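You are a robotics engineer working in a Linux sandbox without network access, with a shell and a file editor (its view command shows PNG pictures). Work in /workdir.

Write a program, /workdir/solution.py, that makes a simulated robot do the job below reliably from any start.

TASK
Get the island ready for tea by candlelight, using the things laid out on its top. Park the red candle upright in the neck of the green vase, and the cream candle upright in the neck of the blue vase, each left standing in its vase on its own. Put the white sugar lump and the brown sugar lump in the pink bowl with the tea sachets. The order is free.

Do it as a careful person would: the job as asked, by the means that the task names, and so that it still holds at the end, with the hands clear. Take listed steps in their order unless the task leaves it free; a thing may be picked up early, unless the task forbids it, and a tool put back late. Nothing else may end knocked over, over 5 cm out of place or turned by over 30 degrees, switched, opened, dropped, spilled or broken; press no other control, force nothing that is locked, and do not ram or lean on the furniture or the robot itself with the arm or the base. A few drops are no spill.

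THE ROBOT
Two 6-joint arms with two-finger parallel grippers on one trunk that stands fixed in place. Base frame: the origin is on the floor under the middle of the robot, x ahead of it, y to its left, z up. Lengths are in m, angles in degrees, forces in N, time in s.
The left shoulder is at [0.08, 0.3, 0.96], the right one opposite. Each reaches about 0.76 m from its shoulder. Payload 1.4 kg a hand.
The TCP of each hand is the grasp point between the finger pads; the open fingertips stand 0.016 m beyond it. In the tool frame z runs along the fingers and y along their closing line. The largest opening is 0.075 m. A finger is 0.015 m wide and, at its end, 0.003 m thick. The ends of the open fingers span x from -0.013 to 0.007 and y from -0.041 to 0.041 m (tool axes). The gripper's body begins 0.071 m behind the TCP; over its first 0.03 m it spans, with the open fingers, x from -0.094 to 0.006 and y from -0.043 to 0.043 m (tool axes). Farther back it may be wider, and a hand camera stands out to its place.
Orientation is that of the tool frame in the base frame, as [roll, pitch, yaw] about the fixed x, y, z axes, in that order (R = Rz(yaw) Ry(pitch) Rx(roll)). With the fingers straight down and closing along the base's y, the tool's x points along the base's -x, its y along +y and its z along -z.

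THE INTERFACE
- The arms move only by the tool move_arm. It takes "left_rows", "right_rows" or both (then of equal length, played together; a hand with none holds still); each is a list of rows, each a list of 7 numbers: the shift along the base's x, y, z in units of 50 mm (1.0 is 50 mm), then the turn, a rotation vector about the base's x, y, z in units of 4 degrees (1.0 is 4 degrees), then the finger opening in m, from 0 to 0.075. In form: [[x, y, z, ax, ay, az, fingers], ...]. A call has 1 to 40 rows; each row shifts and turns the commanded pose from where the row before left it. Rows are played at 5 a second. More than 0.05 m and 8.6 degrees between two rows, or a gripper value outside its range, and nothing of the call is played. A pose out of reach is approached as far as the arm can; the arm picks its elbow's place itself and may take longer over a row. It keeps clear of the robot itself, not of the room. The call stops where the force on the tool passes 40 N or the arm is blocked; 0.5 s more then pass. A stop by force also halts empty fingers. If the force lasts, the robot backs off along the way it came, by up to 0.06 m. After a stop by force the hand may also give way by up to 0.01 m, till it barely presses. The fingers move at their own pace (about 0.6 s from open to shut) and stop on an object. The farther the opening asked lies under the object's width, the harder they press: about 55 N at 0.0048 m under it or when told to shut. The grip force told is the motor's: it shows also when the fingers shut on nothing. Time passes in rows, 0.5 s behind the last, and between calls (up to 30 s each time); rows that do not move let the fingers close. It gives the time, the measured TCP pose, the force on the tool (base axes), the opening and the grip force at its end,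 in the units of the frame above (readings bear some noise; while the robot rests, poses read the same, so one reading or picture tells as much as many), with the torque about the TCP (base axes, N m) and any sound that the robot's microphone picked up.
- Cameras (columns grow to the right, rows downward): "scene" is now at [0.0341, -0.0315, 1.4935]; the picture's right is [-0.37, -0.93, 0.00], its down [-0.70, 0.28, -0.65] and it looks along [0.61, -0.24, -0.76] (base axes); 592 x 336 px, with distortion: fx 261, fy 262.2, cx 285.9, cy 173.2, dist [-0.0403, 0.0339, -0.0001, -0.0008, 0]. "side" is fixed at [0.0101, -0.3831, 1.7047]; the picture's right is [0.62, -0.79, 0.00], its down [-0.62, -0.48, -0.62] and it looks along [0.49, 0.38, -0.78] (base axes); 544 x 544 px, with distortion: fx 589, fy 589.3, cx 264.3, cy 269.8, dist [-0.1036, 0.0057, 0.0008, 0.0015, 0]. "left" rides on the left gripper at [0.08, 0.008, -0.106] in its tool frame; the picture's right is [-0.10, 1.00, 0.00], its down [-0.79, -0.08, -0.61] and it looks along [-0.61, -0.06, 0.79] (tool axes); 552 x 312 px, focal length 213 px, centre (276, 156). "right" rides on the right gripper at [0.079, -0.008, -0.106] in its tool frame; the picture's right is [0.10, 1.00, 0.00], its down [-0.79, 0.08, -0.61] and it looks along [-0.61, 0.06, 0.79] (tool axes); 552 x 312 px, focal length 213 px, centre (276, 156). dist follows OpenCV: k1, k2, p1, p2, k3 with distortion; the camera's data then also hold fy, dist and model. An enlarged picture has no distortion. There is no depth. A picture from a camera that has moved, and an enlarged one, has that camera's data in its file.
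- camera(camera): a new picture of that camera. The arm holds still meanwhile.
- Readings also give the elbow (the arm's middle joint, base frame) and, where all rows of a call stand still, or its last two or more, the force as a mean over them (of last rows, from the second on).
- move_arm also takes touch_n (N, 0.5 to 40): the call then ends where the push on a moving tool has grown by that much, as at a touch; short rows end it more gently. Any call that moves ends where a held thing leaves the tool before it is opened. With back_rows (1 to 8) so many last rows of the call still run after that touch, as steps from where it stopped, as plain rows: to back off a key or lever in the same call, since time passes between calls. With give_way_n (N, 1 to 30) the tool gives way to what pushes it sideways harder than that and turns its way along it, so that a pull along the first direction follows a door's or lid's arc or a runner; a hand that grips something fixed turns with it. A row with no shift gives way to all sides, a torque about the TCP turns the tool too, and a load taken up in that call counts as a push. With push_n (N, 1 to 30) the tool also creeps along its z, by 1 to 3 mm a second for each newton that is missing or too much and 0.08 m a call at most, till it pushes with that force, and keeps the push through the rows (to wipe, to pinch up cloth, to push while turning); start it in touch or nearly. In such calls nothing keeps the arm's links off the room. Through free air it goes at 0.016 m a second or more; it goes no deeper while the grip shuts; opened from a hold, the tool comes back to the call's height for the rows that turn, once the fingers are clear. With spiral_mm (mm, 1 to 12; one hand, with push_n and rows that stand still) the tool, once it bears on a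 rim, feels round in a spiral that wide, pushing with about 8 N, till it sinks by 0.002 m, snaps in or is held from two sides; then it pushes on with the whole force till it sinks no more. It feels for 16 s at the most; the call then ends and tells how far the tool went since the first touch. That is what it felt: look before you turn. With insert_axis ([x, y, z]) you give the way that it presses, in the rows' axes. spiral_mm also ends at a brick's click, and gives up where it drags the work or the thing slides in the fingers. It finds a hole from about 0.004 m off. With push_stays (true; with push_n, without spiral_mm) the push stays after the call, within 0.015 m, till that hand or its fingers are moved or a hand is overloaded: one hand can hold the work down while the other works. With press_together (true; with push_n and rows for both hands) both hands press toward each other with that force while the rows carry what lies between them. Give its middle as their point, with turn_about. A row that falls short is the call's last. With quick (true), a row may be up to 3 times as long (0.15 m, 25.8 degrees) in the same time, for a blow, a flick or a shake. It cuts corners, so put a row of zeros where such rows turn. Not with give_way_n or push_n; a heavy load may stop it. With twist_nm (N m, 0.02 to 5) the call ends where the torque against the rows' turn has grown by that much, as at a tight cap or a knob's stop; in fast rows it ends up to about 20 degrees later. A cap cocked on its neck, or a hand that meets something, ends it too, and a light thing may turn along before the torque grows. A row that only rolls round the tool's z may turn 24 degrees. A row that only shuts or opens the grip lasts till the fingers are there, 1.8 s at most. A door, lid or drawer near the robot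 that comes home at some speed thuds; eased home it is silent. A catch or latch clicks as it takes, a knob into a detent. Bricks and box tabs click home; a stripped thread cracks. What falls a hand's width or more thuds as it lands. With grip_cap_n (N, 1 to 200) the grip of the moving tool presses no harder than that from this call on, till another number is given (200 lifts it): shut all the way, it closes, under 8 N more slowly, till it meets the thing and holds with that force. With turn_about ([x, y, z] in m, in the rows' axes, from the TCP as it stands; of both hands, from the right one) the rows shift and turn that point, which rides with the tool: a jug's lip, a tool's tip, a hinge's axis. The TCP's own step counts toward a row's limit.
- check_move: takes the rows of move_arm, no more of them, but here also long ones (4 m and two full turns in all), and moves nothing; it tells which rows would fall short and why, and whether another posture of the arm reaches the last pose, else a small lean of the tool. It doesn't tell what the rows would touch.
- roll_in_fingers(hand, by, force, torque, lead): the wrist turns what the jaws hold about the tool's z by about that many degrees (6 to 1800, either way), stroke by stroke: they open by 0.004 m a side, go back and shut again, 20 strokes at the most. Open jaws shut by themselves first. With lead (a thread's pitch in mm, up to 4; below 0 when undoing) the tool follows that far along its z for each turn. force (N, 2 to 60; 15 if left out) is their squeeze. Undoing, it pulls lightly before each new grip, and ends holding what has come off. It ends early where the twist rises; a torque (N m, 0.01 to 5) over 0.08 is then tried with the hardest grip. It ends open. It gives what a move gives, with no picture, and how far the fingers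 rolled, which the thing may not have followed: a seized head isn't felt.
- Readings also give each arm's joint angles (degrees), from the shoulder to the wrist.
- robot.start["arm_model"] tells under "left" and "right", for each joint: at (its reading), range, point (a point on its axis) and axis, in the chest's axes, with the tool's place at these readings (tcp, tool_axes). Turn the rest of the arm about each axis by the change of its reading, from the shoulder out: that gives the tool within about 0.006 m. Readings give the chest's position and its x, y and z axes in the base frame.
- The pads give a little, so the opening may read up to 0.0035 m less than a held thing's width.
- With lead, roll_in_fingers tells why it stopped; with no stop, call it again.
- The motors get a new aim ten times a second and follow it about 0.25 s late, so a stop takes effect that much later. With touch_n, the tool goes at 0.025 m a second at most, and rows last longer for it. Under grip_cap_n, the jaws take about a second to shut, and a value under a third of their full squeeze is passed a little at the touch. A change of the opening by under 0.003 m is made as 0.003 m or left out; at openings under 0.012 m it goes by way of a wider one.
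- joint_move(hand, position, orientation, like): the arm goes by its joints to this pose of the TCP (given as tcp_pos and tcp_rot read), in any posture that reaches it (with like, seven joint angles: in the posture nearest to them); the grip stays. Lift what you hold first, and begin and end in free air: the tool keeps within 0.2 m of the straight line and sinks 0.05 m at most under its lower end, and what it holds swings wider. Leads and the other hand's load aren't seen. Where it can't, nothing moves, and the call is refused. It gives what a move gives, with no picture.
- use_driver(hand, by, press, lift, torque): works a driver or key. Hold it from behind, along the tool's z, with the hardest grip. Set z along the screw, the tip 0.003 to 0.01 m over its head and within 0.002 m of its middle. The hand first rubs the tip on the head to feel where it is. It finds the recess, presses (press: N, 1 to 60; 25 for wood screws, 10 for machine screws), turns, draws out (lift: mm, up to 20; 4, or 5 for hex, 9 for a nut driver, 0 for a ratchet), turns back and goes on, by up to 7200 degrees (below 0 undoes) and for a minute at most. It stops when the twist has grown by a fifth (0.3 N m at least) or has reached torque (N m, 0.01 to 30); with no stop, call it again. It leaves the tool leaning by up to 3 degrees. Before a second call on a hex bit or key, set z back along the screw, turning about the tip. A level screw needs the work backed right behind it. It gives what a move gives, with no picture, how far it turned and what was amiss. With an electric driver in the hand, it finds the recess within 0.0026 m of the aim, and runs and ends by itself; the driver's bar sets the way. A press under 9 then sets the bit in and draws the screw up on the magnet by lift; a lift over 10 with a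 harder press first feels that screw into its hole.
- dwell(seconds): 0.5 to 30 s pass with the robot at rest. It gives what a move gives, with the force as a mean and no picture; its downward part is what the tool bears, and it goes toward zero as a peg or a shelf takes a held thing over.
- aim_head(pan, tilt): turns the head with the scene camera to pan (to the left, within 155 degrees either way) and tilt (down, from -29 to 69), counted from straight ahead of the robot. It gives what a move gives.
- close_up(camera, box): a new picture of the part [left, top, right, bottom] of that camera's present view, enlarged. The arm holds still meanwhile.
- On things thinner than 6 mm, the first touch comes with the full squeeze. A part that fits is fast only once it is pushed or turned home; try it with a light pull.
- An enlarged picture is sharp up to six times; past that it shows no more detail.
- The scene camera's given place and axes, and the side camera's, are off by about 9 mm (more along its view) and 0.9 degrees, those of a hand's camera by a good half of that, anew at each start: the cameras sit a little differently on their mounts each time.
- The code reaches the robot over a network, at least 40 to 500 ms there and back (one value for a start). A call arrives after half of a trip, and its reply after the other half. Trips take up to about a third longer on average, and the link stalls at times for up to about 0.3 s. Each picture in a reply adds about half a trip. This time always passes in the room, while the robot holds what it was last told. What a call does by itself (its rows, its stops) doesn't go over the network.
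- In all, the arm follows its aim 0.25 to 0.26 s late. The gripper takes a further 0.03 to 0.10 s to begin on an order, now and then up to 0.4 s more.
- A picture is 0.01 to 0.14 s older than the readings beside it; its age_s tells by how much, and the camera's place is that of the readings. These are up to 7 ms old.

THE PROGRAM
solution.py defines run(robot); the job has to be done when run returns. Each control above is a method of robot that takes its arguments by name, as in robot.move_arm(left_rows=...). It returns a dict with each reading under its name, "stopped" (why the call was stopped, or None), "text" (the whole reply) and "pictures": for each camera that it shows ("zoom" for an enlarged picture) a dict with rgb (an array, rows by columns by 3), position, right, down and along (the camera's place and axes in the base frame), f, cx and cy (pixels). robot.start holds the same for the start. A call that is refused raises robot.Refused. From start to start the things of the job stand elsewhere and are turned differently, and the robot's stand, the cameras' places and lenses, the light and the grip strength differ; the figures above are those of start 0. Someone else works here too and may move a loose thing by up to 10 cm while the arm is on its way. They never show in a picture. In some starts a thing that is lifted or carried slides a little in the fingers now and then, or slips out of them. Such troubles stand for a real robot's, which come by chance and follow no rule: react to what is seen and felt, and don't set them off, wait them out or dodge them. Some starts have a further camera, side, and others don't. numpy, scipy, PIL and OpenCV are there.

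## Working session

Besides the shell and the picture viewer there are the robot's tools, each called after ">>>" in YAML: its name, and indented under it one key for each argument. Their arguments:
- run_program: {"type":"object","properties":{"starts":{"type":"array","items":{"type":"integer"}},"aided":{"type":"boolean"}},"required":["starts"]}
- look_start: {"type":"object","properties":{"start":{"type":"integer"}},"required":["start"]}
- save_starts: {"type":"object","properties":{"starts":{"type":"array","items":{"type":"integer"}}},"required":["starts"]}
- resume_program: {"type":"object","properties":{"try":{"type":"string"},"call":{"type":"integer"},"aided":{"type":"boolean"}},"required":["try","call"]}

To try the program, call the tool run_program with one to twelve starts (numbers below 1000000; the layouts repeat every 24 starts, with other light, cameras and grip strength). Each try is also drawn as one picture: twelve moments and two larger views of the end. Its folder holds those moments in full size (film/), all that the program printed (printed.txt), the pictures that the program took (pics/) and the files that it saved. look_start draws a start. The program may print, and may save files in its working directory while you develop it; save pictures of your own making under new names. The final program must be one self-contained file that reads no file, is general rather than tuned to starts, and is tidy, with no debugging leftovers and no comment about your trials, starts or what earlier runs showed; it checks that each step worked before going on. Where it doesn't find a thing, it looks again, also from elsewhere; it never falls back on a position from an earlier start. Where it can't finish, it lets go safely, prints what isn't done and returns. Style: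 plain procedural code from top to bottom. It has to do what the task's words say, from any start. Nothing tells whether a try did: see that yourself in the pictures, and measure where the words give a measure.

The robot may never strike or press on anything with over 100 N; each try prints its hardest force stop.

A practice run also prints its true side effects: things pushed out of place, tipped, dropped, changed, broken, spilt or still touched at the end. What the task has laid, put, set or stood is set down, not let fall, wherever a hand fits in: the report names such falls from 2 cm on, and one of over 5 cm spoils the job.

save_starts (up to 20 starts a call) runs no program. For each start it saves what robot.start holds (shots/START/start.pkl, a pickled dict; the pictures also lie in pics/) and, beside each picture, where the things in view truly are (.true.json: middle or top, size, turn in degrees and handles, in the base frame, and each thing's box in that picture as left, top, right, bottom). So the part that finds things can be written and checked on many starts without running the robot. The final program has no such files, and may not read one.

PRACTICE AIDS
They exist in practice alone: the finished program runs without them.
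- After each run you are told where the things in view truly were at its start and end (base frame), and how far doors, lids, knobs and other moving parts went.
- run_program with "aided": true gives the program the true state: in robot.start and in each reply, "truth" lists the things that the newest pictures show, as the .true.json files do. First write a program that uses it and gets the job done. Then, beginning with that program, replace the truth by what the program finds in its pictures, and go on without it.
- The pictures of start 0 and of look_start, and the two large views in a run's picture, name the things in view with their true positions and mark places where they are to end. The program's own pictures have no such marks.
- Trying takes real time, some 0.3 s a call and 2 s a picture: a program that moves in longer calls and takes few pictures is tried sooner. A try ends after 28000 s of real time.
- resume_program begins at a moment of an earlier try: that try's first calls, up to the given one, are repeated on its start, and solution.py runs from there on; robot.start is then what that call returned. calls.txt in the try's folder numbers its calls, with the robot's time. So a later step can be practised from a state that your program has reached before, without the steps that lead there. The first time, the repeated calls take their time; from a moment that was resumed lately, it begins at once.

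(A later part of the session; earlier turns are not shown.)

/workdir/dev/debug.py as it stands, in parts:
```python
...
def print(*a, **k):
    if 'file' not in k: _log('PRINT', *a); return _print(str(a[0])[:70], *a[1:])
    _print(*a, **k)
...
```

>>> run_program:
  starts: [720,721,722,724,725,727,728,729,733,739,740,742]

```text
start 720: the program ran to its end; ended at 719 s after 345 calls; force stops 0; side effects: none; picture: runs/034_start720/film.png
truly, at the start (base frame, m): dinner candle middle [0.495, -0.14, 0.92], turned -180.0 degrees; dinner candle middle [0.495, -0.06, 0.92], turned -180.0 degrees; vase top [0.55, 0.04, 0.914], turned -180.0 degrees; sugar lump middle [0.485, 0.054, 0.917], turned 90.0 degrees; tea bowl middle [0.768, -0.105, 0.955], turned 180.0 degrees; brown sugar lump middle [0.383, -0.27, 0.917], turned -94.0 degrees; vase middle [0.55, -0.25, 0.99], turned -180.0 degrees; vase middle [0.55, 0.04, 0.99], turned -180.0 degrees; near island cupboard door middle [0.375, -0.175, 0.508], turned to 0.0 degrees (shut 0.0, open 100.0)
truly, at the end (base frame, m): dinner candle middle [0.549, -0.25, 1.019], turned -28.0 degrees; dinner candle middle [0.55, 0.038, 1.019], turned -76.0 degrees; vase top [0.55, 0.04, 0.914], turned -180.0 degrees; sugar lump middle [0.76, -0.096, 0.973], turned 118.0 degrees; tea bowl middle [0.768, -0.105, 0.955], turned 180.0 degrees; brown sugar lump middle [0.739, -0.126, 0.968], turned -55.0 degrees
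truly, parts that move: near island cupboard door turns from 0 (shut) to 100 (open) degrees: 0 at the start, 0 to 0 on the way, 0 at the end; rear left hob knob turns from 0 (shut) to 150 (open) degrees: 0 at the start, 0 to 0 on the way, 0 at the end
setback: the red candle moved
setback: the red candle has slipped out of the fingers
setback: the cream candle has slipped out of the fingers

start 721: the program ran to its end; ended at 621 s after 276 calls; force stops 0; side effects: none; picture: runs/034_start721/film.png
truly, at the start (base frame, m): dinner candle middle [0.495, -0.34, 0.92], turned -180.0 degrees; dinner candle middle [0.495, -0.26, 0.92], turned -180.0 degrees; sugar lump middle [0.441, -0.119, 0.917], turned 39.0 degrees; tea bowl middle [0.768, -0.305, 0.955], turned 180.0 degrees; brown sugar lump middle [0.4, -0.568, 0.917], turned 147.0 degrees; vase middle [0.55, -0.45, 0.99], turned -180.0 degrees; vase middle [0.55, -0.16, 0.99], turned -180.0 degrees; near island cupboard door middle [0.375, -0.375, 0.508], turned to 0.0 degrees (shut 0.0, open 100.0)
truly, at the end (base frame, m): dinner candle middle [0.549, -0.448, 1.019], turned -159.0 degrees; dinner candle middle [0.549, -0.163, 1.019], turned -89.0 degrees; sugar lump middle [0.757, -0.294, 0.974], turned -130.0 degrees; tea bowl middle [0.768, -0.305, 0.955], turned 180.0 degrees; brown sugar lump middle [0.755, -0.32, 0.972], turned 50.0 degrees
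truly, parts that move: near island cupboard door turns from 0 (shut) to 100 (open) degrees: 0 at the start, 0 to 0 on the way, 0 at the end; rear left hob knob turns from 0 (shut) to 150 (open) degrees: 0 at the start, 0 to 0 on the way, 0 at the end

start 722: the program ran to its end; ended at 603 s after 282 calls; force stops 0; side effects: none; picture: runs/034_start722/film.png
truly, at the start (base frame, m): dinner candle middle [0.545, 0.21, 0.92], turned -180.0 degrees; dinner candle middle [0.545, 0.29, 0.92], turned -180.0 degrees; vase top [0.6, 0.39, 0.914], turned -180.0 degrees; sugar lump middle [0.447, 0.34, 0.917], turned 157.0 degrees; tea bowl middle [0.818, 0.245, 0.955], turned 180.0 degrees; brown sugar lump middle [0.445, 0.104, 0.917], turned 78.0 degrees; rear left hob knob middle [0.497, -0.455, 0.928], turned to 0.0 degrees (shut 0.0, open 150.0); front left hob knob middle [0.497, -0.525, 0.928], turned to 0.0 degrees (shut 0.0, open 150.0); vase middle [0.6, 0.39, 0.99], turned -180.0 degrees; front left burner cap middle [0.64, -0.365, 0.941], turned -180.0 degrees; rear right hob knob middle [0.497, -0.595, 0.928], turned to 0.0 degrees (shut 0.0, open 150.0); vase middle [0.6, 0.1, 0.99], turned -180.0 degrees; top island drawer middle [0.619, -0.52, 0.761], slid to 0.0 (shut 0.0, open 0.445); front right hob knob middle [0.497, -0.665, 0.928], turned to 0.0 degrees (shut 0.0, open 150.0); near island cupboard door middle [0.425, 0.175, 0.508], turned to 0.0 degrees (shut 0.0, open 100.0); left pan support middle [0.74, -0.365, 0.942], turned -90.0 degrees
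truly, at the end (base frame, m): dinner candle middle [0.599, 0.102, 1.019], turned -161.0 degrees; dinner candle middle [0.598, 0.389, 1.019], turned -121.0 degrees; vase top [0.6, 0.39, 0.914], turned 180.0 degrees; sugar lump middle [0.791, 0.254, 0.973], turned 47.0 degrees; tea bowl middle [0.818, 0.245, 0.955], turned 180.0 degrees; brown sugar lump middle [0.797, 0.236, 0.972], turned 74.0 degrees; rear right hob knob middle [0.497, -0.595, 0.928], turned to 0.0 degrees (shut 0.0, open 150.0); front left hob knob middle [0.497, -0.525, 0.928], turned to 0.0 degrees (shut 0.0, open 150.0); front right hob knob middle [0.497, -0.665, 0.928], turned to 0.0 degrees (shut 0.0, open 150.0); rear left hob knob middle [0.497, -0.455, 0.928], turned to 0.0 degrees (shut 0.0, open 150.0)
truly, parts that move: rear left hob knob turns from 0 (shut) to 150 (open) degrees: 0 at the start, 0 to 0 on the way, 0 at the end; front left hob knob turns from 0 (shut) to 150 (open) degrees: 0 at the start, 0 to 0 on the way, 0 at the end; rear right hob knob turns from 0 (shut) to 150 (open) degrees: 0 at the start, 0 to 0 on the way, 0 at the end; top island drawer slides from 0 (shut) to 445 (open) mm: 0 at the start, 0 to 0 on the way, 0 at the end; front right hob knob turns from 0 (shut) to 150 (open) degrees: 0 at the start, 0 to 0 on the way, 0 at the end; near island cupboard door turns from 0 (shut) to 100 (open) degrees: 0 at the start, 0 to 0 on the way, 0 at the end

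start 724: the program ran to its end; ended at 723 s after 307 calls; force stops 0; side effects: none; picture: runs/034_start724/film.png
truly, at the start (base frame, m): dinner candle middle [0.495, -0.14, 0.92], turned -180.0 degrees; dinner candle middle [0.495, -0.06, 0.92], turned -180.0 degrees; vase top [0.55, 0.04, 0.914], turned -180.0 degrees; sugar lump middle [0.471, 0.001, 0.917], turned -11.0 degrees; tea bowl middle [0.768, -0.105, 0.955], turned 180.0 degrees; brown sugar lump middle [0.414, -0.317, 0.917], turned -119.0 degrees; vase middle [0.55, -0.25, 0.99], turned -180.0 degrees; vase middle [0.55, 0.04, 0.99], turned -180.0 degrees; near island cupboard door middle [0.375, -0.175, 0.508], turned to 0.0 degrees (shut 0.0, open 100.0)
truly, at the end (base frame, m): dinner candle middle [0.552, -0.251, 1.019], turned -87.0 degrees; dinner candle middle [0.551, 0.04, 1.019], turned -63.0 degrees; vase top [0.55, 0.04, 0.914], turned -180.0 degrees; sugar lump middle [0.759, -0.089, 0.973], turned 30.0 degrees; tea bowl middle [0.768, -0.105, 0.955], turned 180.0 degrees; brown sugar lump middle [0.741, -0.13, 0.967], turned -47.0 degrees
truly, parts that move: near island cupboard door turns from 0 (shut) to 100 (open) degrees: 0 at the start, 0 to 0 on the way, 0 at the end; rear left hob knob turns from 0 (shut) to 150 (open) degrees: 0 at the start, 0 to 0 on the way, 0 at the end
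setback: the red candle is not where it was

start 725: the program ran to its end; ended at 642 s after 284 calls; force stops 0; side effects: none; picture: runs/034_start725/film.png
truly, at the start (base frame, m): dinner candle middle [0.495, -0.14, 0.92], turned -180.0 degrees; dinner candle middle [0.495, -0.06, 0.92], turned -180.0 degrees; vase top [0.55, 0.04, 0.914], turned -180.0 degrees; sugar lump middle [0.392, 0.09, 0.917], turned 39.0 degrees; tea bowl middle [0.768, -0.105, 0.955], turned 180.0 degrees; brown sugar lump middle [0.478, -0.241, 0.917], turned -127.0 degrees; vase middle [0.55, -0.25, 0.99], turned -180.0 degrees; vase middle [0.55, 0.04, 0.99], turned -180.0 degrees; near island cupboard door middle [0.375, -0.175, 0.508], turned to 0.0 degrees (shut 0.0, open 100.0)
truly, at the end (base frame, m): dinner candle middle [0.548, -0.248, 1.019], turned -141.0 degrees; dinner candle middle [0.55, 0.04, 1.019], turned -122.0 degrees; vase top [0.55, 0.04, 0.914], turned -180.0 degrees; sugar lump middle [0.768, -0.093, 0.973], turned 25.0 degrees; tea bowl middle [0.768, -0.105, 0.955], turned 180.0 degrees; brown sugar lump middle [0.768, -0.12, 0.972], turned -96.0 degrees
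truly, parts that move: near island cupboard door turns from 0 (shut) to 100 (open) degrees: 0 at the start, 0 to 0 on the way, 0 at the end; rear left hob knob turns from 0 (shut) to 150 (open) degrees: 0 at the start, 0 to 0 on the way, 0 at the end

start 727: the program ran to its end; ended at 592 s after 305 calls; force stops 0; side effects: none; picture: runs/034_start727/film.png
truly, at the start (base frame, m): dinner candle middle [0.495, -0.14, 0.92], turned -180.0 degrees; dinner candle middle [0.495, -0.06, 0.92], turned -180.0 degrees; vase top [0.55, 0.04, 0.914], turned -180.0 degrees; sugar lump middle [0.471, 0.128, 0.917], turned 130.0 degrees; tea bowl middle [0.768, -0.105, 0.955], turned 180.0 degrees; brown sugar lump middle [0.446, -0.308, 0.917], turned -78.0 degrees; vase middle [0.55, -0.25, 0.99], turned -180.0 degrees; vase middle [0.55, 0.04, 0.99], turned -180.0 degrees; near island cupboard door middle [0.375, -0.175, 0.508], turned to 0.0 degrees (shut 0.0, open 100.0)
truly, at the end (base frame, m): dinner candle middle [0.55, -0.249, 1.019], turned -109.0 degrees; dinner candle middle [0.551, 0.038, 1.019], turned -30.0 degrees; vase top [0.55, 0.04, 0.914], turned 180.0 degrees; sugar lump middle [0.769, -0.097, 0.973], turned 117.0 degrees; tea bowl middle [0.768, -0.105, 0.955], turned 180.0 degrees; brown sugar lump middle [0.754, -0.108, 0.973], turned 49.0 degrees
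truly, parts that move: near island cupboard door turns from 0 (shut) to 100 (open) degrees: 0 at the start, 0 to 0 on the way, 0 at the end; rear left hob knob turns from 0 (shut) to 150 (open) degrees: 0 at the start, 0 to 0 on the way, 0 at the end
setback: the cream candle has slipped out of the fingers

start 728: the program ran to its end; ended at 586 s after 276 calls; force stops 0; side effects: none; picture: runs/034_start728/film.png
truly, at the start (base frame, m): dinner candle middle [0.495, -0.14, 0.92], turned -180.0 degrees; dinner candle middle [0.495, -0.06, 0.92], turned -180.0 degrees; sugar lump middle [0.489, 0.115, 0.917], turned 105.0 degrees; tea bowl middle [0.768, -0.105, 0.955], turned 180.0 degrees; brown sugar lump middle [0.433, -0.265, 0.917], turned -128.0 degrees; vase middle [0.55, -0.25, 0.99], turned -180.0 degrees; vase middle [0.55, 0.04, 0.99], turned -180.0 degrees; near island cupboard door middle [0.375, -0.175, 0.508], turned to 0.0 degrees (shut 0.0, open 100.0)
truly, at the end (base frame, m): dinner candle middle [0.548, -0.251, 1.019], turned -124.0 degrees; dinner candle middle [0.552, 0.04, 1.019], turned -121.0 degrees; sugar lump middle [0.761, -0.094, 0.973], turned 117.0 degrees; tea bowl middle [0.768, -0.105, 0.955], turned 180.0 degrees; brown sugar lump middle [0.768, -0.115, 0.972], turned -162.0 degrees
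truly, parts that move: near island cupboard door turns from 0 (shut) to 100 (open) degrees: 0 at the start, 0 to 0 on the way, 0 at the end; rear left hob knob turns from 0 (shut) to 150 (open) degrees: 0 at the start, 0 to 0 on the way, 0 at the end; front left hob knob turns from 0 (shut) to 150 (open) degrees: 0 at the start, 0 to 0 on the way, 0 at the end

start 729: the program ran to its end; ended at 599 s after 273 calls; force stops 0; side effects: none; picture: runs/034_start729/film.png
truly, at the start (base frame, m): dinner candle middle [0.495, -0.14, 0.92], turned -180.0 degrees; dinner candle middle [0.495, -0.06, 0.92], turned -180.0 degrees; vase top [0.55, 0.04, 0.914], turned -180.0 degrees; sugar lump middle [0.474, 0.111, 0.917], turned 138.0 degrees; tea bowl middle [0.768, -0.105, 0.955], turned 180.0 degrees; brown sugar lump middle [0.393, -0.105, 0.917], turned -155.0 degrees; vase middle [0.55, -0.25, 0.99], turned -180.0 degrees; vase middle [0.55, 0.04, 0.99], turned -180.0 degrees; near island cupboard door middle [0.375, -0.175, 0.508], turned to 0.0 degrees (shut 0.0, open 100.0)
truly, at the end (base frame, m): dinner candle middle [0.547, -0.251, 1.019], turned -112.0 degrees; dinner candle middle [0.551, 0.039, 1.019], turned -101.0 degrees; vase top [0.55, 0.04, 0.914], turned 180.0 degrees; sugar lump middle [0.757, -0.099, 0.973], turned 116.0 degrees; tea bowl middle [0.768, -0.105, 0.955], turned -180.0 degrees; brown sugar lump middle [0.756, -0.123, 0.972], turned -89.0 degrees
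truly, parts that move: near island cupboard door turns from 0 (shut) to 100 (open) degrees: 0 at the start, 0 to 0 on the way, 0 at the end; rear left hob knob turns from 0 (shut) to 150 (open) degrees: 0 at the start, 0 to 0 on the way, 0 at the end

start 733: the program ran to its end; ended at 553 s after 280 calls; force stops 0; side effects: none; picture: runs/034_start733/film.png
truly, at the start (base frame, m): dinner candle middle [0.545, 0.21, 0.92], turned -180.0 degrees; vase top [0.6, 0.1, 0.914], turned -180.0 degrees; dinner candle middle [0.545, 0.29, 0.92], turned -180.0 degrees; sugar lump middle [0.423, 0.395, 0.917], turned -159.0 degrees; tea bowl middle [0.818, 0.245, 0.955], turned 180.0 degrees; brown sugar lump middle [0.439, -0.006, 0.917], turned -126.0 degrees; rear left hob knob middle [0.497, -0.455, 0.928], turned to 0.0 degrees (shut 0.0, open 150.0); front left hob knob middle [0.497, -0.525, 0.928], turned to 0.0 degrees (shut 0.0, open 150.0); vase middle [0.6, 0.39, 0.99], turned -180.0 degrees; front left burner cap middle [0.64, -0.365, 0.941], turned -180.0 degrees; rear right hob knob middle [0.497, -0.595, 0.928], turned to 0.0 degrees (shut 0.0, open 150.0); vase middle [0.6, 0.1, 0.99], turned -180.0 degrees; top island drawer middle [0.619, -0.52, 0.761], slid to 0.0 (shut 0.0, open 0.445); front right hob knob middle [0.497, -0.665, 0.928], turned to 0.0 degrees (shut 0.0, open 150.0); near island cupboard door middle [0.425, 0.175, 0.508], turned to 0.0 degrees (shut 0.0, open 100.0); left pan support middle [0.74, -0.365, 0.942], turned -90.0 degrees
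truly, at the end (base frame, m): dinner candle middle [0.6, 0.1, 1.019], turned -149.0 degrees; vase top [0.6, 0.1, 0.914], turned -180.0 degrees; dinner candle middle [0.603, 0.389, 1.019], turned -89.0 degrees; sugar lump middle [0.793, 0.254, 0.973], turned 50.0 degrees; tea bowl middle [0.818, 0.245, 0.955], turned 180.0 degrees; brown sugar lump middle [0.801, 0.235, 0.972], turned -106.0 degrees; rear right hob knob middle [0.497, -0.595, 0.928], turned to 0.0 degrees (shut 0.0, open 150.0); front left hob knob middle [0.497, -0.525, 0.928], turned to 0.0 degrees (shut 0.0, open 150.0); front right hob knob middle [0.497, -0.665, 0.928], turned to 0.0 degrees (shut 0.0, open 150.0); rear left hob knob middle [0.497, -0.455, 0.928], turned to 0.0 degrees (shut 0.0, open 150.0)
truly, parts that move: rear left hob knob turns from 0 (shut) to 150 (open) degrees: 0 at the start, 0 to 0 on the way, 0 at the end; front left hob knob turns from 0 (shut) to 150 (open) degrees: 0 at the start, 0 to 0 on the way, 0 at the end; rear right hob knob turns from 0 (shut) to 150 (open) degrees: 0 at the start, 0 to 0 on the way, 0 at the end; top island drawer slides from 0 (shut) to 445 (open) mm: 0 at the start, 0 to 0 on the way, 0 at the end; front right hob knob turns from 0 (shut) to 150 (open) degrees: 0 at the start, 0 to 0 on the way, 0 at the end; near island cupboard door turns from 0 (shut) to 100 (open) degrees: 0 at the start, 0 to 0 on the way, 0 at the end

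start 739: the program ran to its end; ended at 571 s after 282 calls; force stops 0; side effects: none; picture: runs/034_start739/film.png
truly, at the start (base frame, m): dinner candle middle [0.59, 0.11, 0.92], turned -135.0 degrees; dinner candle middle [0.534, 0.166, 0.92], turned -135.0 degrees; sugar lump middle [0.421, 0.113, 0.917], turned 146.0 degrees; tea bowl middle [0.759, 0.327, 0.955], turned -135.0 degrees; brown sugar lump middle [0.665, -0.112, 0.917], turned -96.0 degrees; vase middle [0.502, 0.276, 0.99], turned -135.0 degrees
truly, at the end (base frame, m): dinner candle middle [0.709, 0.07, 1.019], turned -131.0 degrees; dinner candle middle [0.498, 0.275, 1.019], turned -161.0 degrees; sugar lump middle [0.752, 0.34, 0.975], turned 95.0 degrees; tea bowl middle [0.759, 0.327, 0.955], turned -135.0 degrees; brown sugar lump middle [0.756, 0.31, 0.973], turned -85.0 degrees
truly, parts that move: near island cupboard door turns from 0 (shut) to 100 (open) degrees: 0 at the start, 0 to 0 on the way, 0 at the end

start 740: the program ran to its end; ended at 566 s after 290 calls; force stops 0; side effects: none; picture: runs/034_start740/film.png
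truly, at the start (base frame, m): dinner candle middle [0.495, -0.09, 0.92], turned -180.0 degrees; dinner candle middle [0.495, -0.01, 0.92], turned -180.0 degrees; sugar lump middle [0.402, 0.154, 0.917], turned -25.0 degrees; tea bowl middle [0.768, -0.055, 0.955], turned 180.0 degrees; brown sugar lump middle [0.529, -0.29, 0.917], turned 59.0 degrees; vase middle [0.55, 0.09, 0.99], turned -180.0 degrees; vase middle [0.55, -0.2, 0.99], turned -180.0 degrees; front left burner cap middle [0.59, -0.665, 0.941], turned -180.0 degrees
truly, at the end (base frame, m): dinner candle middle [0.551, -0.2, 1.019], turned -159.0 degrees; dinner candle middle [0.553, 0.088, 1.019], turned -58.0 degrees; sugar lump middle [0.76, -0.044, 0.973], turned -59.0 degrees; tea bowl middle [0.767, -0.057, 0.955], turned 176.0 degrees; brown sugar lump middle [0.726, -0.083, 0.952], turned -147.0 degrees; rear left hob knob middle [0.447, -0.755, 0.928], turned to 0.0 degrees (shut 0.0, open 150.0)
truly, parts that move: rear left hob knob turns from 0 (shut) to 150 (open) degrees: 0 at the start, 0 to 0 on the way, 0 at the end; front left hob knob turns from 0 (shut) to 150 (open) degrees: 0 at the start, 0 to 0 on the way, 0 at the end; near island cupboard door turns from 0 (shut) to 100 (open) degrees: 0 at the start, 0 to 0 on the way, 0 at the end

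start 742: the program ran to its end; ended at 605 s after 299 calls; force stops 0; side effects: none; picture: runs/034_start742/film.png
truly, at the start (base frame, m): dinner candle middle [0.495, -0.09, 0.92], turned -180.0 degrees; vase top [0.55, -0.2, 0.914], turned -180.0 degrees; dinner candle middle [0.495, -0.01, 0.92], turned -180.0 degrees; vase top [0.55, 0.09, 0.914], turned -180.0 degrees; sugar lump middle [0.414, 0.135, 0.917], turned -63.0 degrees; tea bowl middle [0.768, -0.055, 0.955], turned 180.0 degrees; brown sugar lump middle [0.397, -0.241, 0.917], turned 132.0 degrees; vase middle [0.55, 0.09, 0.99], turned -180.0 degrees; vase middle [0.55, -0.2, 0.99], turned -180.0 degrees; rear left hob knob middle [0.447, -0.755, 0.928], turned to 0.0 degrees (shut 0.0, open 150.0); front left burner cap middle [0.59, -0.665, 0.941], turned -180.0 degrees
truly, at the end (base frame, m): dinner candle middle [0.549, -0.202, 1.019], turned -100.0 degrees; vase top [0.55, -0.2, 0.914], turned 180.0 degrees; dinner candle middle [0.552, 0.088, 1.019], turned -118.0 degrees; vase top [0.55, 0.09, 0.914], turned 180.0 degrees; sugar lump middle [0.759, -0.046, 0.973], turned -58.0 degrees; tea bowl middle [0.768, -0.055, 0.955], turned -180.0 degrees; brown sugar lump middle [0.739, -0.061, 0.972], turned 49.0 degrees; rear left hob knob middle [0.447, -0.755, 0.928], turned to 0.0 degrees (shut 0.0, open 150.0)
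truly, parts that move: rear left hob knob turns from 0 (shut) to 150 (open) degrees: 0 at the start, 0 to 0 on the way, 0 at the end; front left hob knob turns from 0 (shut) to 150 (open) degrees: 0 at the start, 0 to 0 on the way, 0 at the end
setback: the red candle moved
```

```bash
cd /workdir && python3 - <<'EOF'
import glob,cv2,numpy as np
ims=[]
for d in sorted(glob.glob('runs/034_start*')):
    ps=sorted(glob.glob(d+'/pics/*zoom*.png')) or sorted(glob.glob(d+'/pics/*.png'))
    im=cv2.imread(ps[-1]); im=cv2.resize(im,(444,252)); cv2.putText(im,d[-3:],(5,20),0,.7,(0,255,255),2); ims.append(im)
print(ps[-3:])
cv2.imwrite('/tmp/m.png',np.vstack([np.hstack(ims[k:k+3]) for k in range(0,12,3)]))
EOF
cat runs/034_start*/printed.txt; grep -c . runs/034_start740/calls.txt; sed -n '60,135p' runs/034_start740/calls.txt | cut -c1-120
```

```text
['runs/034_start742/pics/333_zoom.png', 'runs/034_start742/pics/341_zoom.png', 'runs/034_start742/pics/342_zoom.png']
setback: the red candle moved
setback: the red candle has slipped out of the fingers
setback: the cream candle has slipped out of the fingers
setback: the red candle is not where it was
setback: the cream candle has slipped out of the fingers
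setback: the red candle moved
290
60 122.4 s close_up
61 122.6 s close_up
62 125.2 s move_arm
63 126.6 s move_arm
64 128.0 s move_arm
65 128.1 s close_up
66 129.9 s move_arm
67 131.3 s move_arm
68 131.4 s close_up
69 132.8 s move_arm
70 134.0 s move_arm
71 135.2 s move_arm
72 137.0 s move_arm
73 140.0 s move_arm
74 150.1 s move_arm
75 150.1 s close_up
76 150.4 s close_up
77 150.5 s close_up
78 153.3 s move_arm
79 153.3 s close_up
80 153.5 s close_up
81 155.4 s move_arm
82 157.2 s move_arm
83 158.5 s move_arm
84 159.9 s move_arm
85 161.3 s move_arm
86 162.9 s move_arm
87 165.3 s move_arm
88 172.4 s move_arm
89 177.9 s move_arm
90 178.0 s close_up
91 178.6 s close_up
92 181.6 s move_arm
93 188.0 s move_arm
94 188.1 s close_up
95 188.4 s close_up
96 188.8 s close_up
97 191.3 s move_arm
98 191.4 s close_up
99 193.2 s move_arm
100 194.4 s move_arm
101 195.6 s move_arm
102 196.8 s move_arm
103 196.8 s close_up
104 198.3 s move_arm
105 199.7 s move_arm
106 201.4 s move_arm
107 204.0 s move_arm
108 211.8 s move_arm
109 217.4 s move_arm
110 217.5 s close_up
111 217.8 s close_up
112 217.9 s close_up
113 220.4 s move_arm
114 220.5 s close_up
115 220.7 s close_up
116 222.6 s move_arm
117 225.6 s move_arm
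118 227.8 s move_arm
119 235.0 s move_arm
120 240.5 s move_arm
121 240.6 s close_up
122 241.2 s close_up
123 246.0 s move_arm
124 252.2 s move_arm
125 257.0 s move_arm
126 257.1 s close_up
127 257.3 s close_up
128 257.6 s close_up
129 261.3 s move_arm
130 262.7 s move_arm
131 262.7 s close_up
132 264.8 s move_arm
133 264.9 s close_up
134 266.5 s move_arm
135 268.7 s move_arm
```

View /tmp/m.png

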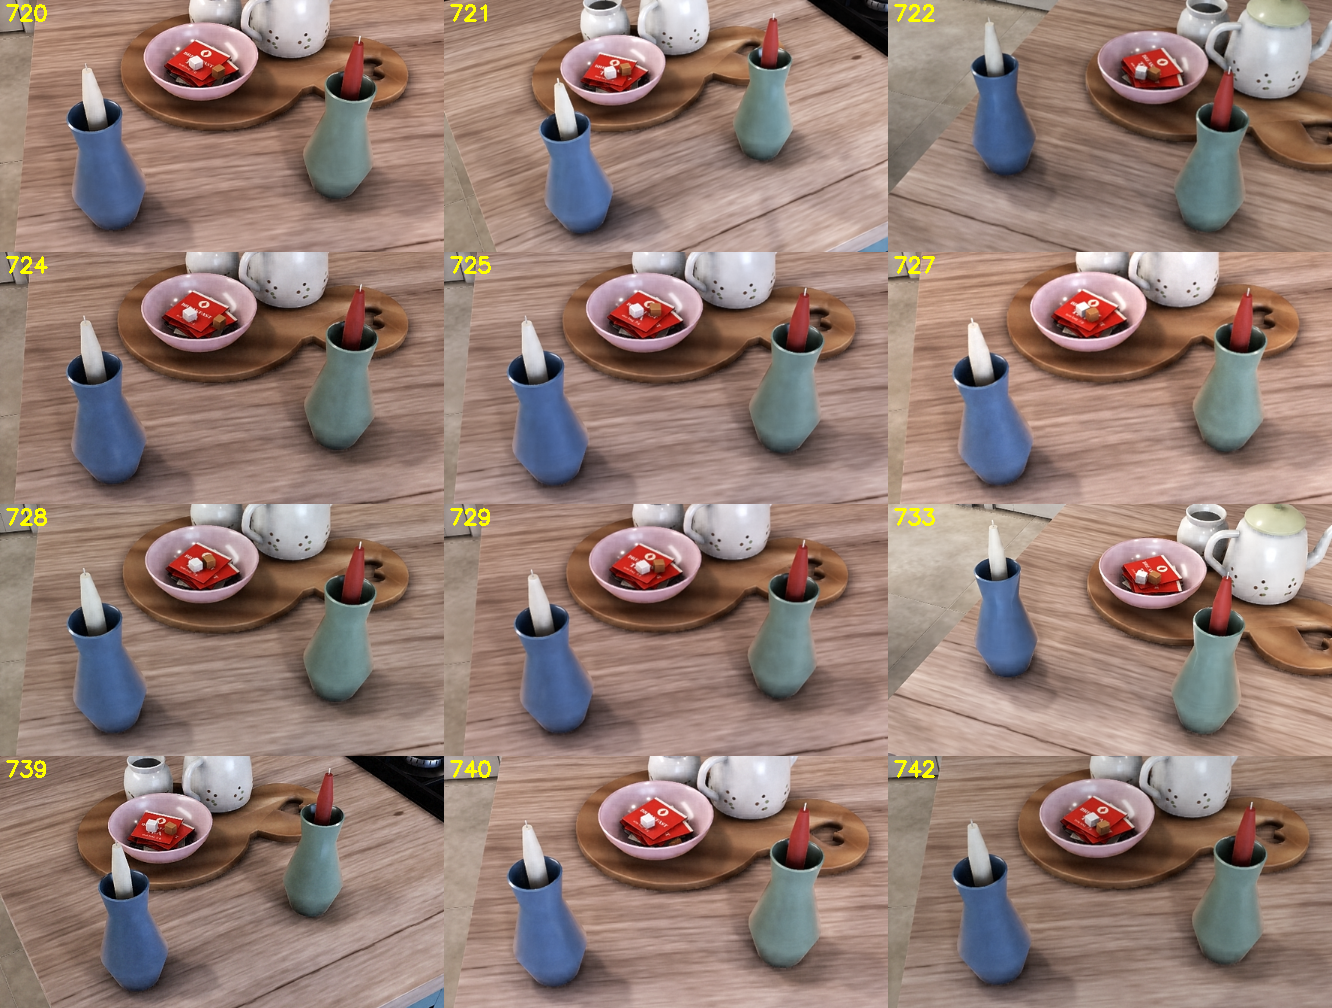

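```bash
cd /workdir && ls runs/034_start740/pics | grep png | sed -n '40,72p' | tr '\n' ' '; python3 - <<'EOF'
import glob,cv2,numpy as np
ps=sorted(glob.glob('/workdir/runs/034_start740/pics/*.png'))
calls=[l.split() for l in open('/workdir/runs/034_start740/calls.txt')]
cu=[int(c[0]) for c in calls if c[-1]=='close_up']
zs=[p for p in ps if 'zoom' in p]
print(len(cu),len(zs))
ims=[]
for c in (77,80,90,112,114,115,121,122,126):
    p=zs[cu.index(c)]; im=cv2.resize(cv2.imread(p),(444,252)); cv2.putText(im,str(c),(5,20),0,.7,(0,255,255),2); ims.append(im)
cv2.imwrite('/tmp/m.png',np.vstack([np.hstack(ims[k:k+3]) for k in range(0,9,3)]))
EOF
```

```text
084_zoom.png 094_zoom.png 095_zoom.png 096_zoom.png 098_zoom.png 099_zoom.png 111_zoom.png 112_zoom.png 116_zoom.png 117_zoom.png 118_zoom.png 121_zoom.png 126_zoom.png 135_zoom.png 136_zoom.png 137_zoom.png 139_zoom.png 140_zoom.png 147_zoom.png 148_zoom.png 153_zoom.png 154_zoom.png 155_zoom.png 158_zoom.png 160_zoom.png 165_zoom.png 166_zoom.png 170_zoom.png 171_zoom.png 172_zoom.png 173_zoom.png 176_zoom.png 182_zoom.png 129 129
```

View /tmp/m.png

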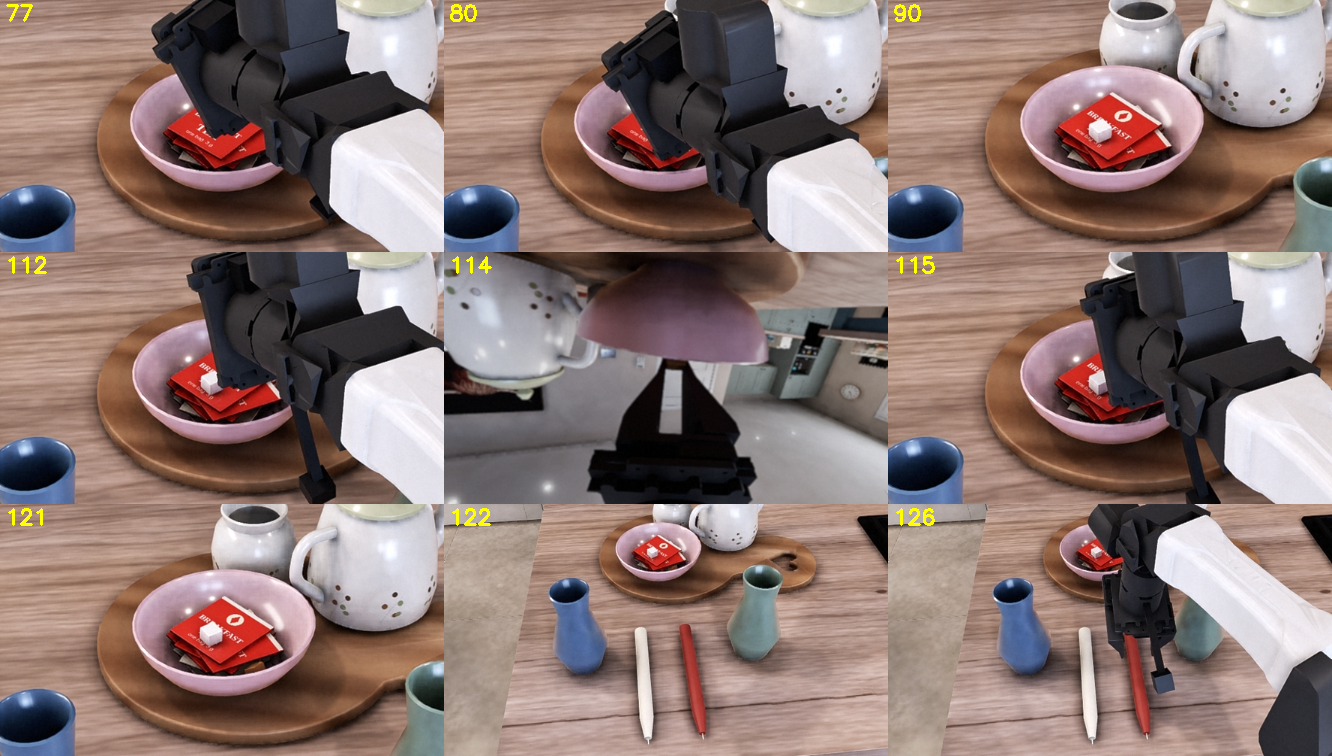

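```bash
cd /workdir
md5sum solution.py main.py
```

```text
a33adef0cf027a5d2657791a27fbd8f1  solution.py
a33adef0cf027a5d2657791a27fbd8f1  main.py
```

>>> run_program:
  starts: [747,750,754,755,756,758,759,760,761,762,765,767]

```text
start 747: the program ran to its end; ended at 564 s after 286 calls; force stops 0; side effects: none; picture: runs/035_start747/film.png
truly, at the start (base frame, m): dinner candle middle [0.495, -0.14, 0.92], turned -180.0 degrees; dinner candle middle [0.495, -0.06, 0.92], turned -180.0 degrees; vase top [0.55, 0.04, 0.914], turned -180.0 degrees; sugar lump middle [0.385, 0.123, 0.917], turned 137.0 degrees; tea bowl middle [0.768, -0.105, 0.955], turned 180.0 degrees; brown sugar lump middle [0.402, -0.196, 0.917], turned -106.0 degrees; vase middle [0.55, -0.25, 0.99], turned -180.0 degrees; vase middle [0.55, 0.04, 0.99], turned -180.0 degrees; near island cupboard door middle [0.375, -0.175, 0.508], turned to 0.0 degrees (shut 0.0, open 100.0)
truly, at the end (base frame, m): dinner candle middle [0.548, -0.249, 1.019], turned -93.0 degrees; dinner candle middle [0.552, 0.039, 1.019], turned -106.0 degrees; vase top [0.55, 0.04, 0.914], turned 180.0 degrees; sugar lump middle [0.755, -0.101, 0.972], turned 117.0 degrees; tea bowl middle [0.768, -0.105, 0.955], turned 180.0 degrees; brown sugar lump middle [0.759, -0.122, 0.972], turned -88.0 degrees
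truly, parts that move: near island cupboard door turns from 0 (shut) to 100 (open) degrees: 0 at the start, 0 to 0 on the way, 0 at the end; rear left hob knob turns from 0 (shut) to 150 (open) degrees: 0 at the start, 0 to 0 on the way, 0 at the end

start 750: the program ran to its end; ended at 636 s after 294 calls; force stops 0; side effects: none; picture: runs/035_start750/film.png
truly, at the start (base frame, m): dinner candle middle [0.495, -0.14, 0.92], turned -180.0 degrees; dinner candle middle [0.495, -0.06, 0.92], turned -180.0 degrees; vase top [0.55, 0.04, 0.914], turned -180.0 degrees; sugar lump middle [0.41, 0.083, 0.917], turned -172.0 degrees; tea bowl middle [0.768, -0.105, 0.955], turned 180.0 degrees; brown sugar lump middle [0.52, -0.328, 0.917], turned -44.0 degrees; vase middle [0.55, -0.25, 0.99], turned -180.0 degrees; vase middle [0.55, 0.04, 0.99], turned -180.0 degrees; near island cupboard door middle [0.375, -0.175, 0.508], turned to 0.0 degrees (shut 0.0, open 100.0)
truly, at the end (base frame, m): dinner candle middle [0.549, -0.251, 1.019], turned -87.0 degrees; dinner candle middle [0.55, 0.037, 1.019], turned -158.0 degrees; vase top [0.55, 0.04, 0.914], turned 180.0 degrees; sugar lump middle [0.762, -0.094, 0.973], turned -154.0 degrees; tea bowl middle [0.768, -0.105, 0.955], turned -180.0 degrees; brown sugar lump middle [0.763, -0.125, 0.971], turned -71.0 degrees
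truly, parts that move: near island cupboard door turns from 0 (shut) to 100 (open) degrees: 0 at the start, 0 to 0 on the way, 0 at the end; rear left hob knob turns from 0 (shut) to 150 (open) degrees: 0 at the start, 0 to 0 on the way, 0 at the end

start 754: the program ran to its end; ended at 600 s after 292 calls; force stops 0; side effects: none; picture: runs/035_start754/film.png
truly, at the start (base frame, m): dinner candle middle [0.495, -0.14, 0.92], turned -180.0 degrees; dinner candle middle [0.495, -0.06, 0.92], turned -180.0 degrees; vase top [0.55, 0.04, 0.914], turned -180.0 degrees; sugar lump middle [0.421, 0.055, 0.917], turned -176.0 degrees; tea bowl middle [0.768, -0.105, 0.955], turned 180.0 degrees; brown sugar lump middle [0.458, -0.098, 0.917], turned 115.0 degrees; vase middle [0.55, -0.25, 0.99], turned -180.0 degrees; vase middle [0.55, 0.04, 0.99], turned -180.0 degrees; near island cupboard door middle [0.375, -0.175, 0.508], turned to 0.0 degrees (shut 0.0, open 100.0)
truly, at the end (base frame, m): dinner candle middle [0.549, -0.251, 1.019], turned -102.0 degrees; dinner candle middle [0.55, 0.04, 1.019], turned -71.0 degrees; vase top [0.55, 0.04, 0.914], turned 180.0 degrees; sugar lump middle [0.761, -0.09, 0.973], turned -155.0 degrees; tea bowl middle [0.768, -0.105, 0.955], turned 180.0 degrees; brown sugar lump middle [0.754, -0.123, 0.972], turned 49.0 degrees
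truly, parts that move: near island cupboard door turns from 0 (shut) to 100 (open) degrees: 0 at the start, 0 to 0 on the way, 0 at the end; rear left hob knob turns from 0 (shut) to 150 (open) degrees: 0 at the start, 0 to 0 on the way, 0 at the end; front left hob knob turns from 0 (shut) to 150 (open) degrees: 0 at the start, 0 to 0 on the way, 0 at the end
setback: the red candle moved

start 755: the program ran to its end; ended at 693 s after 289 calls; force stops 0; side effects: none; picture: runs/035_start755/film.png
truly, at the start (base frame, m): dinner candle middle [0.495, -0.14, 0.92], turned -180.0 degrees; dinner candle middle [0.495, -0.06, 0.92], turned -180.0 degrees; sugar lump middle [0.512, 0.113, 0.917], turned -54.0 degrees; tea bowl middle [0.768, -0.105, 0.955], turned 180.0 degrees; brown sugar lump middle [0.489, -0.176, 0.917], turned -110.0 degrees; vase middle [0.55, -0.25, 0.99], turned -180.0 degrees; vase middle [0.55, 0.04, 0.99], turned -180.0 degrees; near island cupboard door middle [0.375, -0.175, 0.508], turned to 0.0 degrees (shut 0.0, open 100.0)
truly, at the end (base frame, m): dinner candle middle [0.548, -0.247, 1.019], turned -129.0 degrees; dinner candle middle [0.549, 0.038, 1.019], turned -90.0 degrees; sugar lump middle [0.749, -0.102, 0.972], turned -63.0 degrees; tea bowl middle [0.768, -0.105, 0.955], turned 180.0 degrees; brown sugar lump middle [0.762, -0.118, 0.973], turned 50.0 degrees
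truly, parts that move: near island cupboard door turns from 0 (shut) to 100 (open) degrees: 0 at the start, 0 to 0 on the way, 0 at the end; rear left hob knob turns from 0 (shut) to 150 (open) degrees: 0 at the start, 0 to 0 on the way, 0 at the end

start 756: the program ran to its end; ended at 549 s after 287 calls; force stops 0; side effects: none; picture: runs/035_start756/film.png
truly, at the start (base frame, m): dinner candle middle [0.495, -0.14, 0.92], turned -180.0 degrees; dinner candle middle [0.495, -0.06, 0.92], turned -180.0 degrees; vase top [0.55, 0.04, 0.914], turned -180.0 degrees; sugar lump middle [0.484, -0.093, 0.917], turned 56.0 degrees; tea bowl middle [0.768, -0.105, 0.955], turned 180.0 degrees; brown sugar lump middle [0.414, -0.266, 0.917], turned 97.0 degrees; vase middle [0.55, -0.25, 0.99], turned -180.0 degrees; vase middle [0.55, 0.04, 0.99], turned -180.0 degrees; near island cupboard door middle [0.375, -0.175, 0.508], turned to 0.0 degrees (shut 0.0, open 100.0)
truly, at the end (base frame, m): dinner candle middle [0.548, -0.252, 1.019], turned -91.0 degrees; dinner candle middle [0.552, 0.039, 1.019], turned -89.0 degrees; vase top [0.55, 0.04, 0.914], turned 180.0 degrees; sugar lump middle [0.764, -0.092, 0.973], turned 26.0 degrees; tea bowl middle [0.768, -0.105, 0.955], turned 180.0 degrees; brown sugar lump middle [0.752, -0.117, 0.972], turned 50.0 degrees
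truly, parts that move: near island cupboard door turns from 0 (shut) to 100 (open) degrees: 0 at the start, 0 to 0 on the way, 0 at the end; rear left hob knob turns from 0 (shut) to 150 (open) degrees: 0 at the start, 0 to 0 on the way, 0 at the end

start 758: the program ran to its end; ended at 673 s after 319 calls; force stops 0; side effects: none; picture: runs/035_start758/film.png
truly, at the start (base frame, m): dinner candle middle [0.495, -0.14, 0.92], turned -180.0 degrees; dinner candle middle [0.495, -0.06, 0.92], turned -180.0 degrees; sugar lump middle [0.433, 0.102, 0.917], turned -164.0 degrees; tea bowl middle [0.768, -0.105, 0.955], turned 180.0 degrees; brown sugar lump middle [0.396, -0.208, 0.917], turned -30.0 degrees; vase middle [0.55, -0.25, 0.99], turned -180.0 degrees; vase middle [0.55, 0.04, 0.99], turned -180.0 degrees; near island cupboard door middle [0.375, -0.175, 0.508], turned to 0.0 degrees (shut 0.0, open 100.0)
truly, at the end (base frame, m): dinner candle middle [0.548, -0.249, 1.019], turned 174.0 degrees; dinner candle middle [0.549, 0.037, 1.019], turned -82.0 degrees; sugar lump middle [0.764, -0.091, 0.973], turned -152.0 degrees; tea bowl middle [0.768, -0.105, 0.955], turned 180.0 degrees; brown sugar lump middle [0.752, -0.117, 0.972], turned -72.0 degrees
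truly, parts that move: near island cupboard door turns from 0 (shut) to 100 (open) degrees: 0 at the start, 0 to 0 on the way, 0 at the end; rear left hob knob turns from 0 (shut) to 150 (open) degrees: 0 at the start, 0 to 0 on the way, 0 at the end; front left hob knob turns from 0 (shut) to 150 (open) degrees: 0 at the start, 0 to 0 on the way, 0 at the end
setback: the red candle moved
setback: the red candle has slipped out of the fingers

start 759: the program ran to its end; ended at 644 s after 282 calls; force stops 0; side effects: none; picture: runs/035_start759/film.png
truly, at the start (base frame, m): dinner candle middle [0.495, -0.09, 0.92], turned -180.0 degrees; dinner candle middle [0.495, -0.01, 0.92], turned -180.0 degrees; vase top [0.55, 0.09, 0.914], turned -180.0 degrees; sugar lump middle [0.449, 0.077, 0.917], turned -31.0 degrees; tea bowl middle [0.768, -0.055, 0.955], turned 180.0 degrees; brown sugar lump middle [0.407, -0.282, 0.917], turned 76.0 degrees; vase middle [0.55, 0.09, 0.99], turned -180.0 degrees; vase middle [0.55, -0.2, 0.99], turned -180.0 degrees; front left burner cap middle [0.59, -0.665, 0.941], turned -180.0 degrees
truly, at the end (base frame, m): dinner candle middle [0.552, -0.202, 1.019], turned -159.0 degrees; dinner candle middle [0.552, 0.089, 1.019], turned -70.0 degrees; vase top [0.55, 0.09, 0.914], turned 180.0 degrees; sugar lump middle [0.762, -0.045, 0.973], turned -58.0 degrees; tea bowl middle [0.768, -0.055, 0.955], turned -180.0 degrees; brown sugar lump middle [0.746, -0.06, 0.972], turned 119.0 degrees; rear left hob knob middle [0.447, -0.755, 0.928], turned to 0.0 degrees (shut 0.0, open 150.0)
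truly, parts that move: rear left hob knob turns from 0 (shut) to 150 (open) degrees: 0 at the start, 0 to 0 on the way, 0 at the end

start 760: the program ran to its end; ended at 688 s after 285 calls; force stops 0; side effects: none; picture: runs/035_start760/film.png
truly, at the start (base frame, m): dinner candle middle [0.495, -0.14, 0.92], turned -180.0 degrees; dinner candle middle [0.495, -0.06, 0.92], turned -180.0 degrees; vase top [0.55, 0.04, 0.914], turned -180.0 degrees; sugar lump middle [0.466, -0.095, 0.917], turned 102.0 degrees; tea bowl middle [0.768, -0.105, 0.955], turned 180.0 degrees; brown sugar lump middle [0.416, -0.196, 0.917], turned 116.0 degrees; vase middle [0.55, -0.25, 0.99], turned -180.0 degrees; vase middle [0.55, 0.04, 0.99], turned -180.0 degrees; near island cupboard door middle [0.375, -0.175, 0.508], turned to 0.0 degrees (shut 0.0, open 100.0)
truly, at the end (base frame, m): dinner candle middle [0.55, -0.25, 1.019], turned -101.0 degrees; dinner candle middle [0.55, 0.042, 1.019], turned -144.0 degrees; vase top [0.55, 0.04, 0.914], turned 180.0 degrees; sugar lump middle [0.734, -0.068, 0.953], turned -47.0 degrees; tea bowl middle [0.768, -0.105, 0.955], turned 180.0 degrees; brown sugar lump middle [0.749, -0.126, 0.971], turned 115.0 degrees
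truly, parts that move: near island cupboard door turns from 0 (shut) to 100 (open) degrees: 0 at the start, 0 to 0 on the way, 0 at the end; rear left hob knob turns from 0 (shut) to 150 (open) degrees: 0 at the start, 0 to 0 on the way, 0 at the end

start 761: the program ran to its end; ended at 595 s after 287 calls; force stops 0; side effects: none; picture: runs/035_start761/film.png
truly, at the start (base frame, m): dinner candle middle [0.495, -0.14, 0.92], turned -180.0 degrees; dinner candle middle [0.495, -0.06, 0.92], turned -180.0 degrees; sugar lump middle [0.48, 0.101, 0.917], turned -70.0 degrees; tea bowl middle [0.768, -0.105, 0.955], turned 180.0 degrees; brown sugar lump middle [0.459, -0.37, 0.917], turned -136.0 degrees; vase middle [0.55, -0.25, 0.99], turned -180.0 degrees; vase middle [0.55, 0.04, 0.99], turned -180.0 degrees; near island cupboard door middle [0.375, -0.175, 0.508], turned to 0.0 degrees (shut 0.0, open 100.0)
truly, at the end (base frame, m): dinner candle middle [0.549, -0.249, 1.019], turned -154.0 degrees; dinner candle middle [0.553, 0.039, 1.019], turned -65.0 degrees; sugar lump middle [0.757, -0.093, 0.973], turned -60.0 degrees; tea bowl middle [0.768, -0.105, 0.955], turned 180.0 degrees; brown sugar lump middle [0.757, -0.124, 0.972], turned -71.0 degrees
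truly, parts that move: near island cupboard door turns from 0 (shut) to 100 (open) degrees: 0 at the start, 0 to 0 on the way, 0 at the end; rear left hob knob turns from 0 (shut) to 150 (open) degrees: 0 at the start, 0 to 0 on the way, 0 at the end; front left hob knob turns from 0 (shut) to 150 (open) degrees: 0 at the start, 0 to 0 on the way, 0 at the end

start 762: the program ran to its end; ended at 565 s after 297 calls; force stops 0; side effects: none; picture: runs/035_start762/film.png
truly, at the start (base frame, m): dinner candle middle [0.495, -0.14, 0.92], turned -180.0 degrees; dinner candle middle [0.495, -0.06, 0.92], turned -180.0 degrees; vase top [0.55, 0.04, 0.914], turned -180.0 degrees; sugar lump middle [0.438, 0.08, 0.917], turned 2.0 degrees; tea bowl middle [0.768, -0.105, 0.955], turned 180.0 degrees; brown sugar lump middle [0.454, -0.187, 0.917], turned 107.0 degrees; vase middle [0.55, -0.25, 0.99], turned -180.0 degrees; vase middle [0.55, 0.04, 0.99], turned -180.0 degrees; near island cupboard door middle [0.375, -0.175, 0.508], turned to 0.0 degrees (shut 0.0, open 100.0)
truly, at the end (base frame, m): dinner candle middle [0.55, -0.249, 1.019], turned -99.0 degrees; dinner candle middle [0.558, 0.043, 1.019], turned -105.0 degrees; vase top [0.55, 0.04, 0.914], turned 180.0 degrees; sugar lump middle [0.765, -0.095, 0.973], turned 28.0 degrees; tea bowl middle [0.768, -0.105, 0.955], turned 180.0 degrees; brown sugar lump middle [0.765, -0.119, 0.972], turned 82.0 degrees
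truly, parts that move: near island cupboard door turns from 0 (shut) to 100 (open) degrees: 0 at the start, 0 to 0 on the way, 0 at the end; rear left hob knob turns from 0 (shut) to 150 (open) degrees: 0 at the start, 0 to 0 on the way, 0 at the end

start 765: the program ran to its end; ended at 514 s after 254 calls; force stops 0; side effects: none; picture: runs/035_start765/film.png
truly, at the start (base frame, m): dinner candle middle [0.59, 0.11, 0.92], turned -135.0 degrees; dinner candle middle [0.534, 0.166, 0.92], turned -135.0 degrees; vase top [0.502, 0.276, 0.914], turned -135.0 degrees; sugar lump middle [0.428, 0.207, 0.917], turned -172.0 degrees; tea bowl middle [0.759, 0.327, 0.955], turned -135.0 degrees; brown sugar lump middle [0.599, -0.004, 0.917], turned -90.0 degrees; vase middle [0.502, 0.276, 0.99], turned -135.0 degrees
truly, at the end (base frame, m): dinner candle middle [0.706, 0.071, 1.019], turned 144.0 degrees; dinner candle middle [0.503, 0.275, 1.019], turned -115.0 degrees; vase top [0.502, 0.276, 0.914], turned -135.0 degrees; sugar lump middle [0.761, 0.337, 0.975], turned -89.0 degrees; tea bowl middle [0.759, 0.327, 0.955], turned -135.0 degrees; brown sugar lump middle [0.761, 0.317, 0.972], turned -91.0 degrees
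truly, parts that move: near island cupboard door turns from 0 (shut) to 100 (open) degrees: 0 at the start, 0 to 0 on the way, 0 at the end

start 767: the program ran to its end; ended at 741 s after 328 calls; force stops 0; side effects: none; picture: runs/035_start767/film.png
truly, at the start (base frame, m): dinner candle middle [0.495, -0.09, 0.92], turned -180.0 degrees; vase top [0.55, -0.2, 0.914], turned -180.0 degrees; dinner candle middle [0.495, -0.01, 0.92], turned -180.0 degrees; vase top [0.55, 0.09, 0.914], turned -180.0 degrees; sugar lump middle [0.422, 0.118, 0.917], turned 0.0 degrees; tea bowl middle [0.768, -0.055, 0.955], turned 180.0 degrees; brown sugar lump middle [0.479, -0.186, 0.917], turned -59.0 degrees; vase middle [0.55, 0.09, 0.99], turned -180.0 degrees; vase middle [0.55, -0.2, 0.99], turned -180.0 degrees; rear left hob knob middle [0.447, -0.755, 0.928], turned to 0.0 degrees (shut 0.0, open 150.0); front left burner cap middle [0.59, -0.665, 0.941], turned -180.0 degrees
truly, at the end (base frame, m): dinner candle middle [0.546, -0.198, 1.019], turned -123.0 degrees; vase top [0.55, -0.2, 0.914], turned -180.0 degrees; dinner candle middle [0.553, 0.091, 1.019], turned -76.0 degrees; vase top [0.55, 0.09, 0.914], turned 180.0 degrees; sugar lump middle [0.761, -0.046, 0.973], turned -58.0 degrees; tea bowl middle [0.768, -0.055, 0.955], turned -180.0 degrees; brown sugar lump middle [0.744, -0.055, 0.971], turned -59.0 degrees; rear left hob knob middle [0.447, -0.755, 0.928], turned to 0.0 degrees (shut 0.0, open 150.0)
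truly, parts that move: rear left hob knob turns from 0 (shut) to 150 (open) degrees: 0 at the start, 0 to 0 on the way, 0 at the end
setback: the red candle has slipped out of the fingers
setback: the red candle has slipped out of the fingers
```

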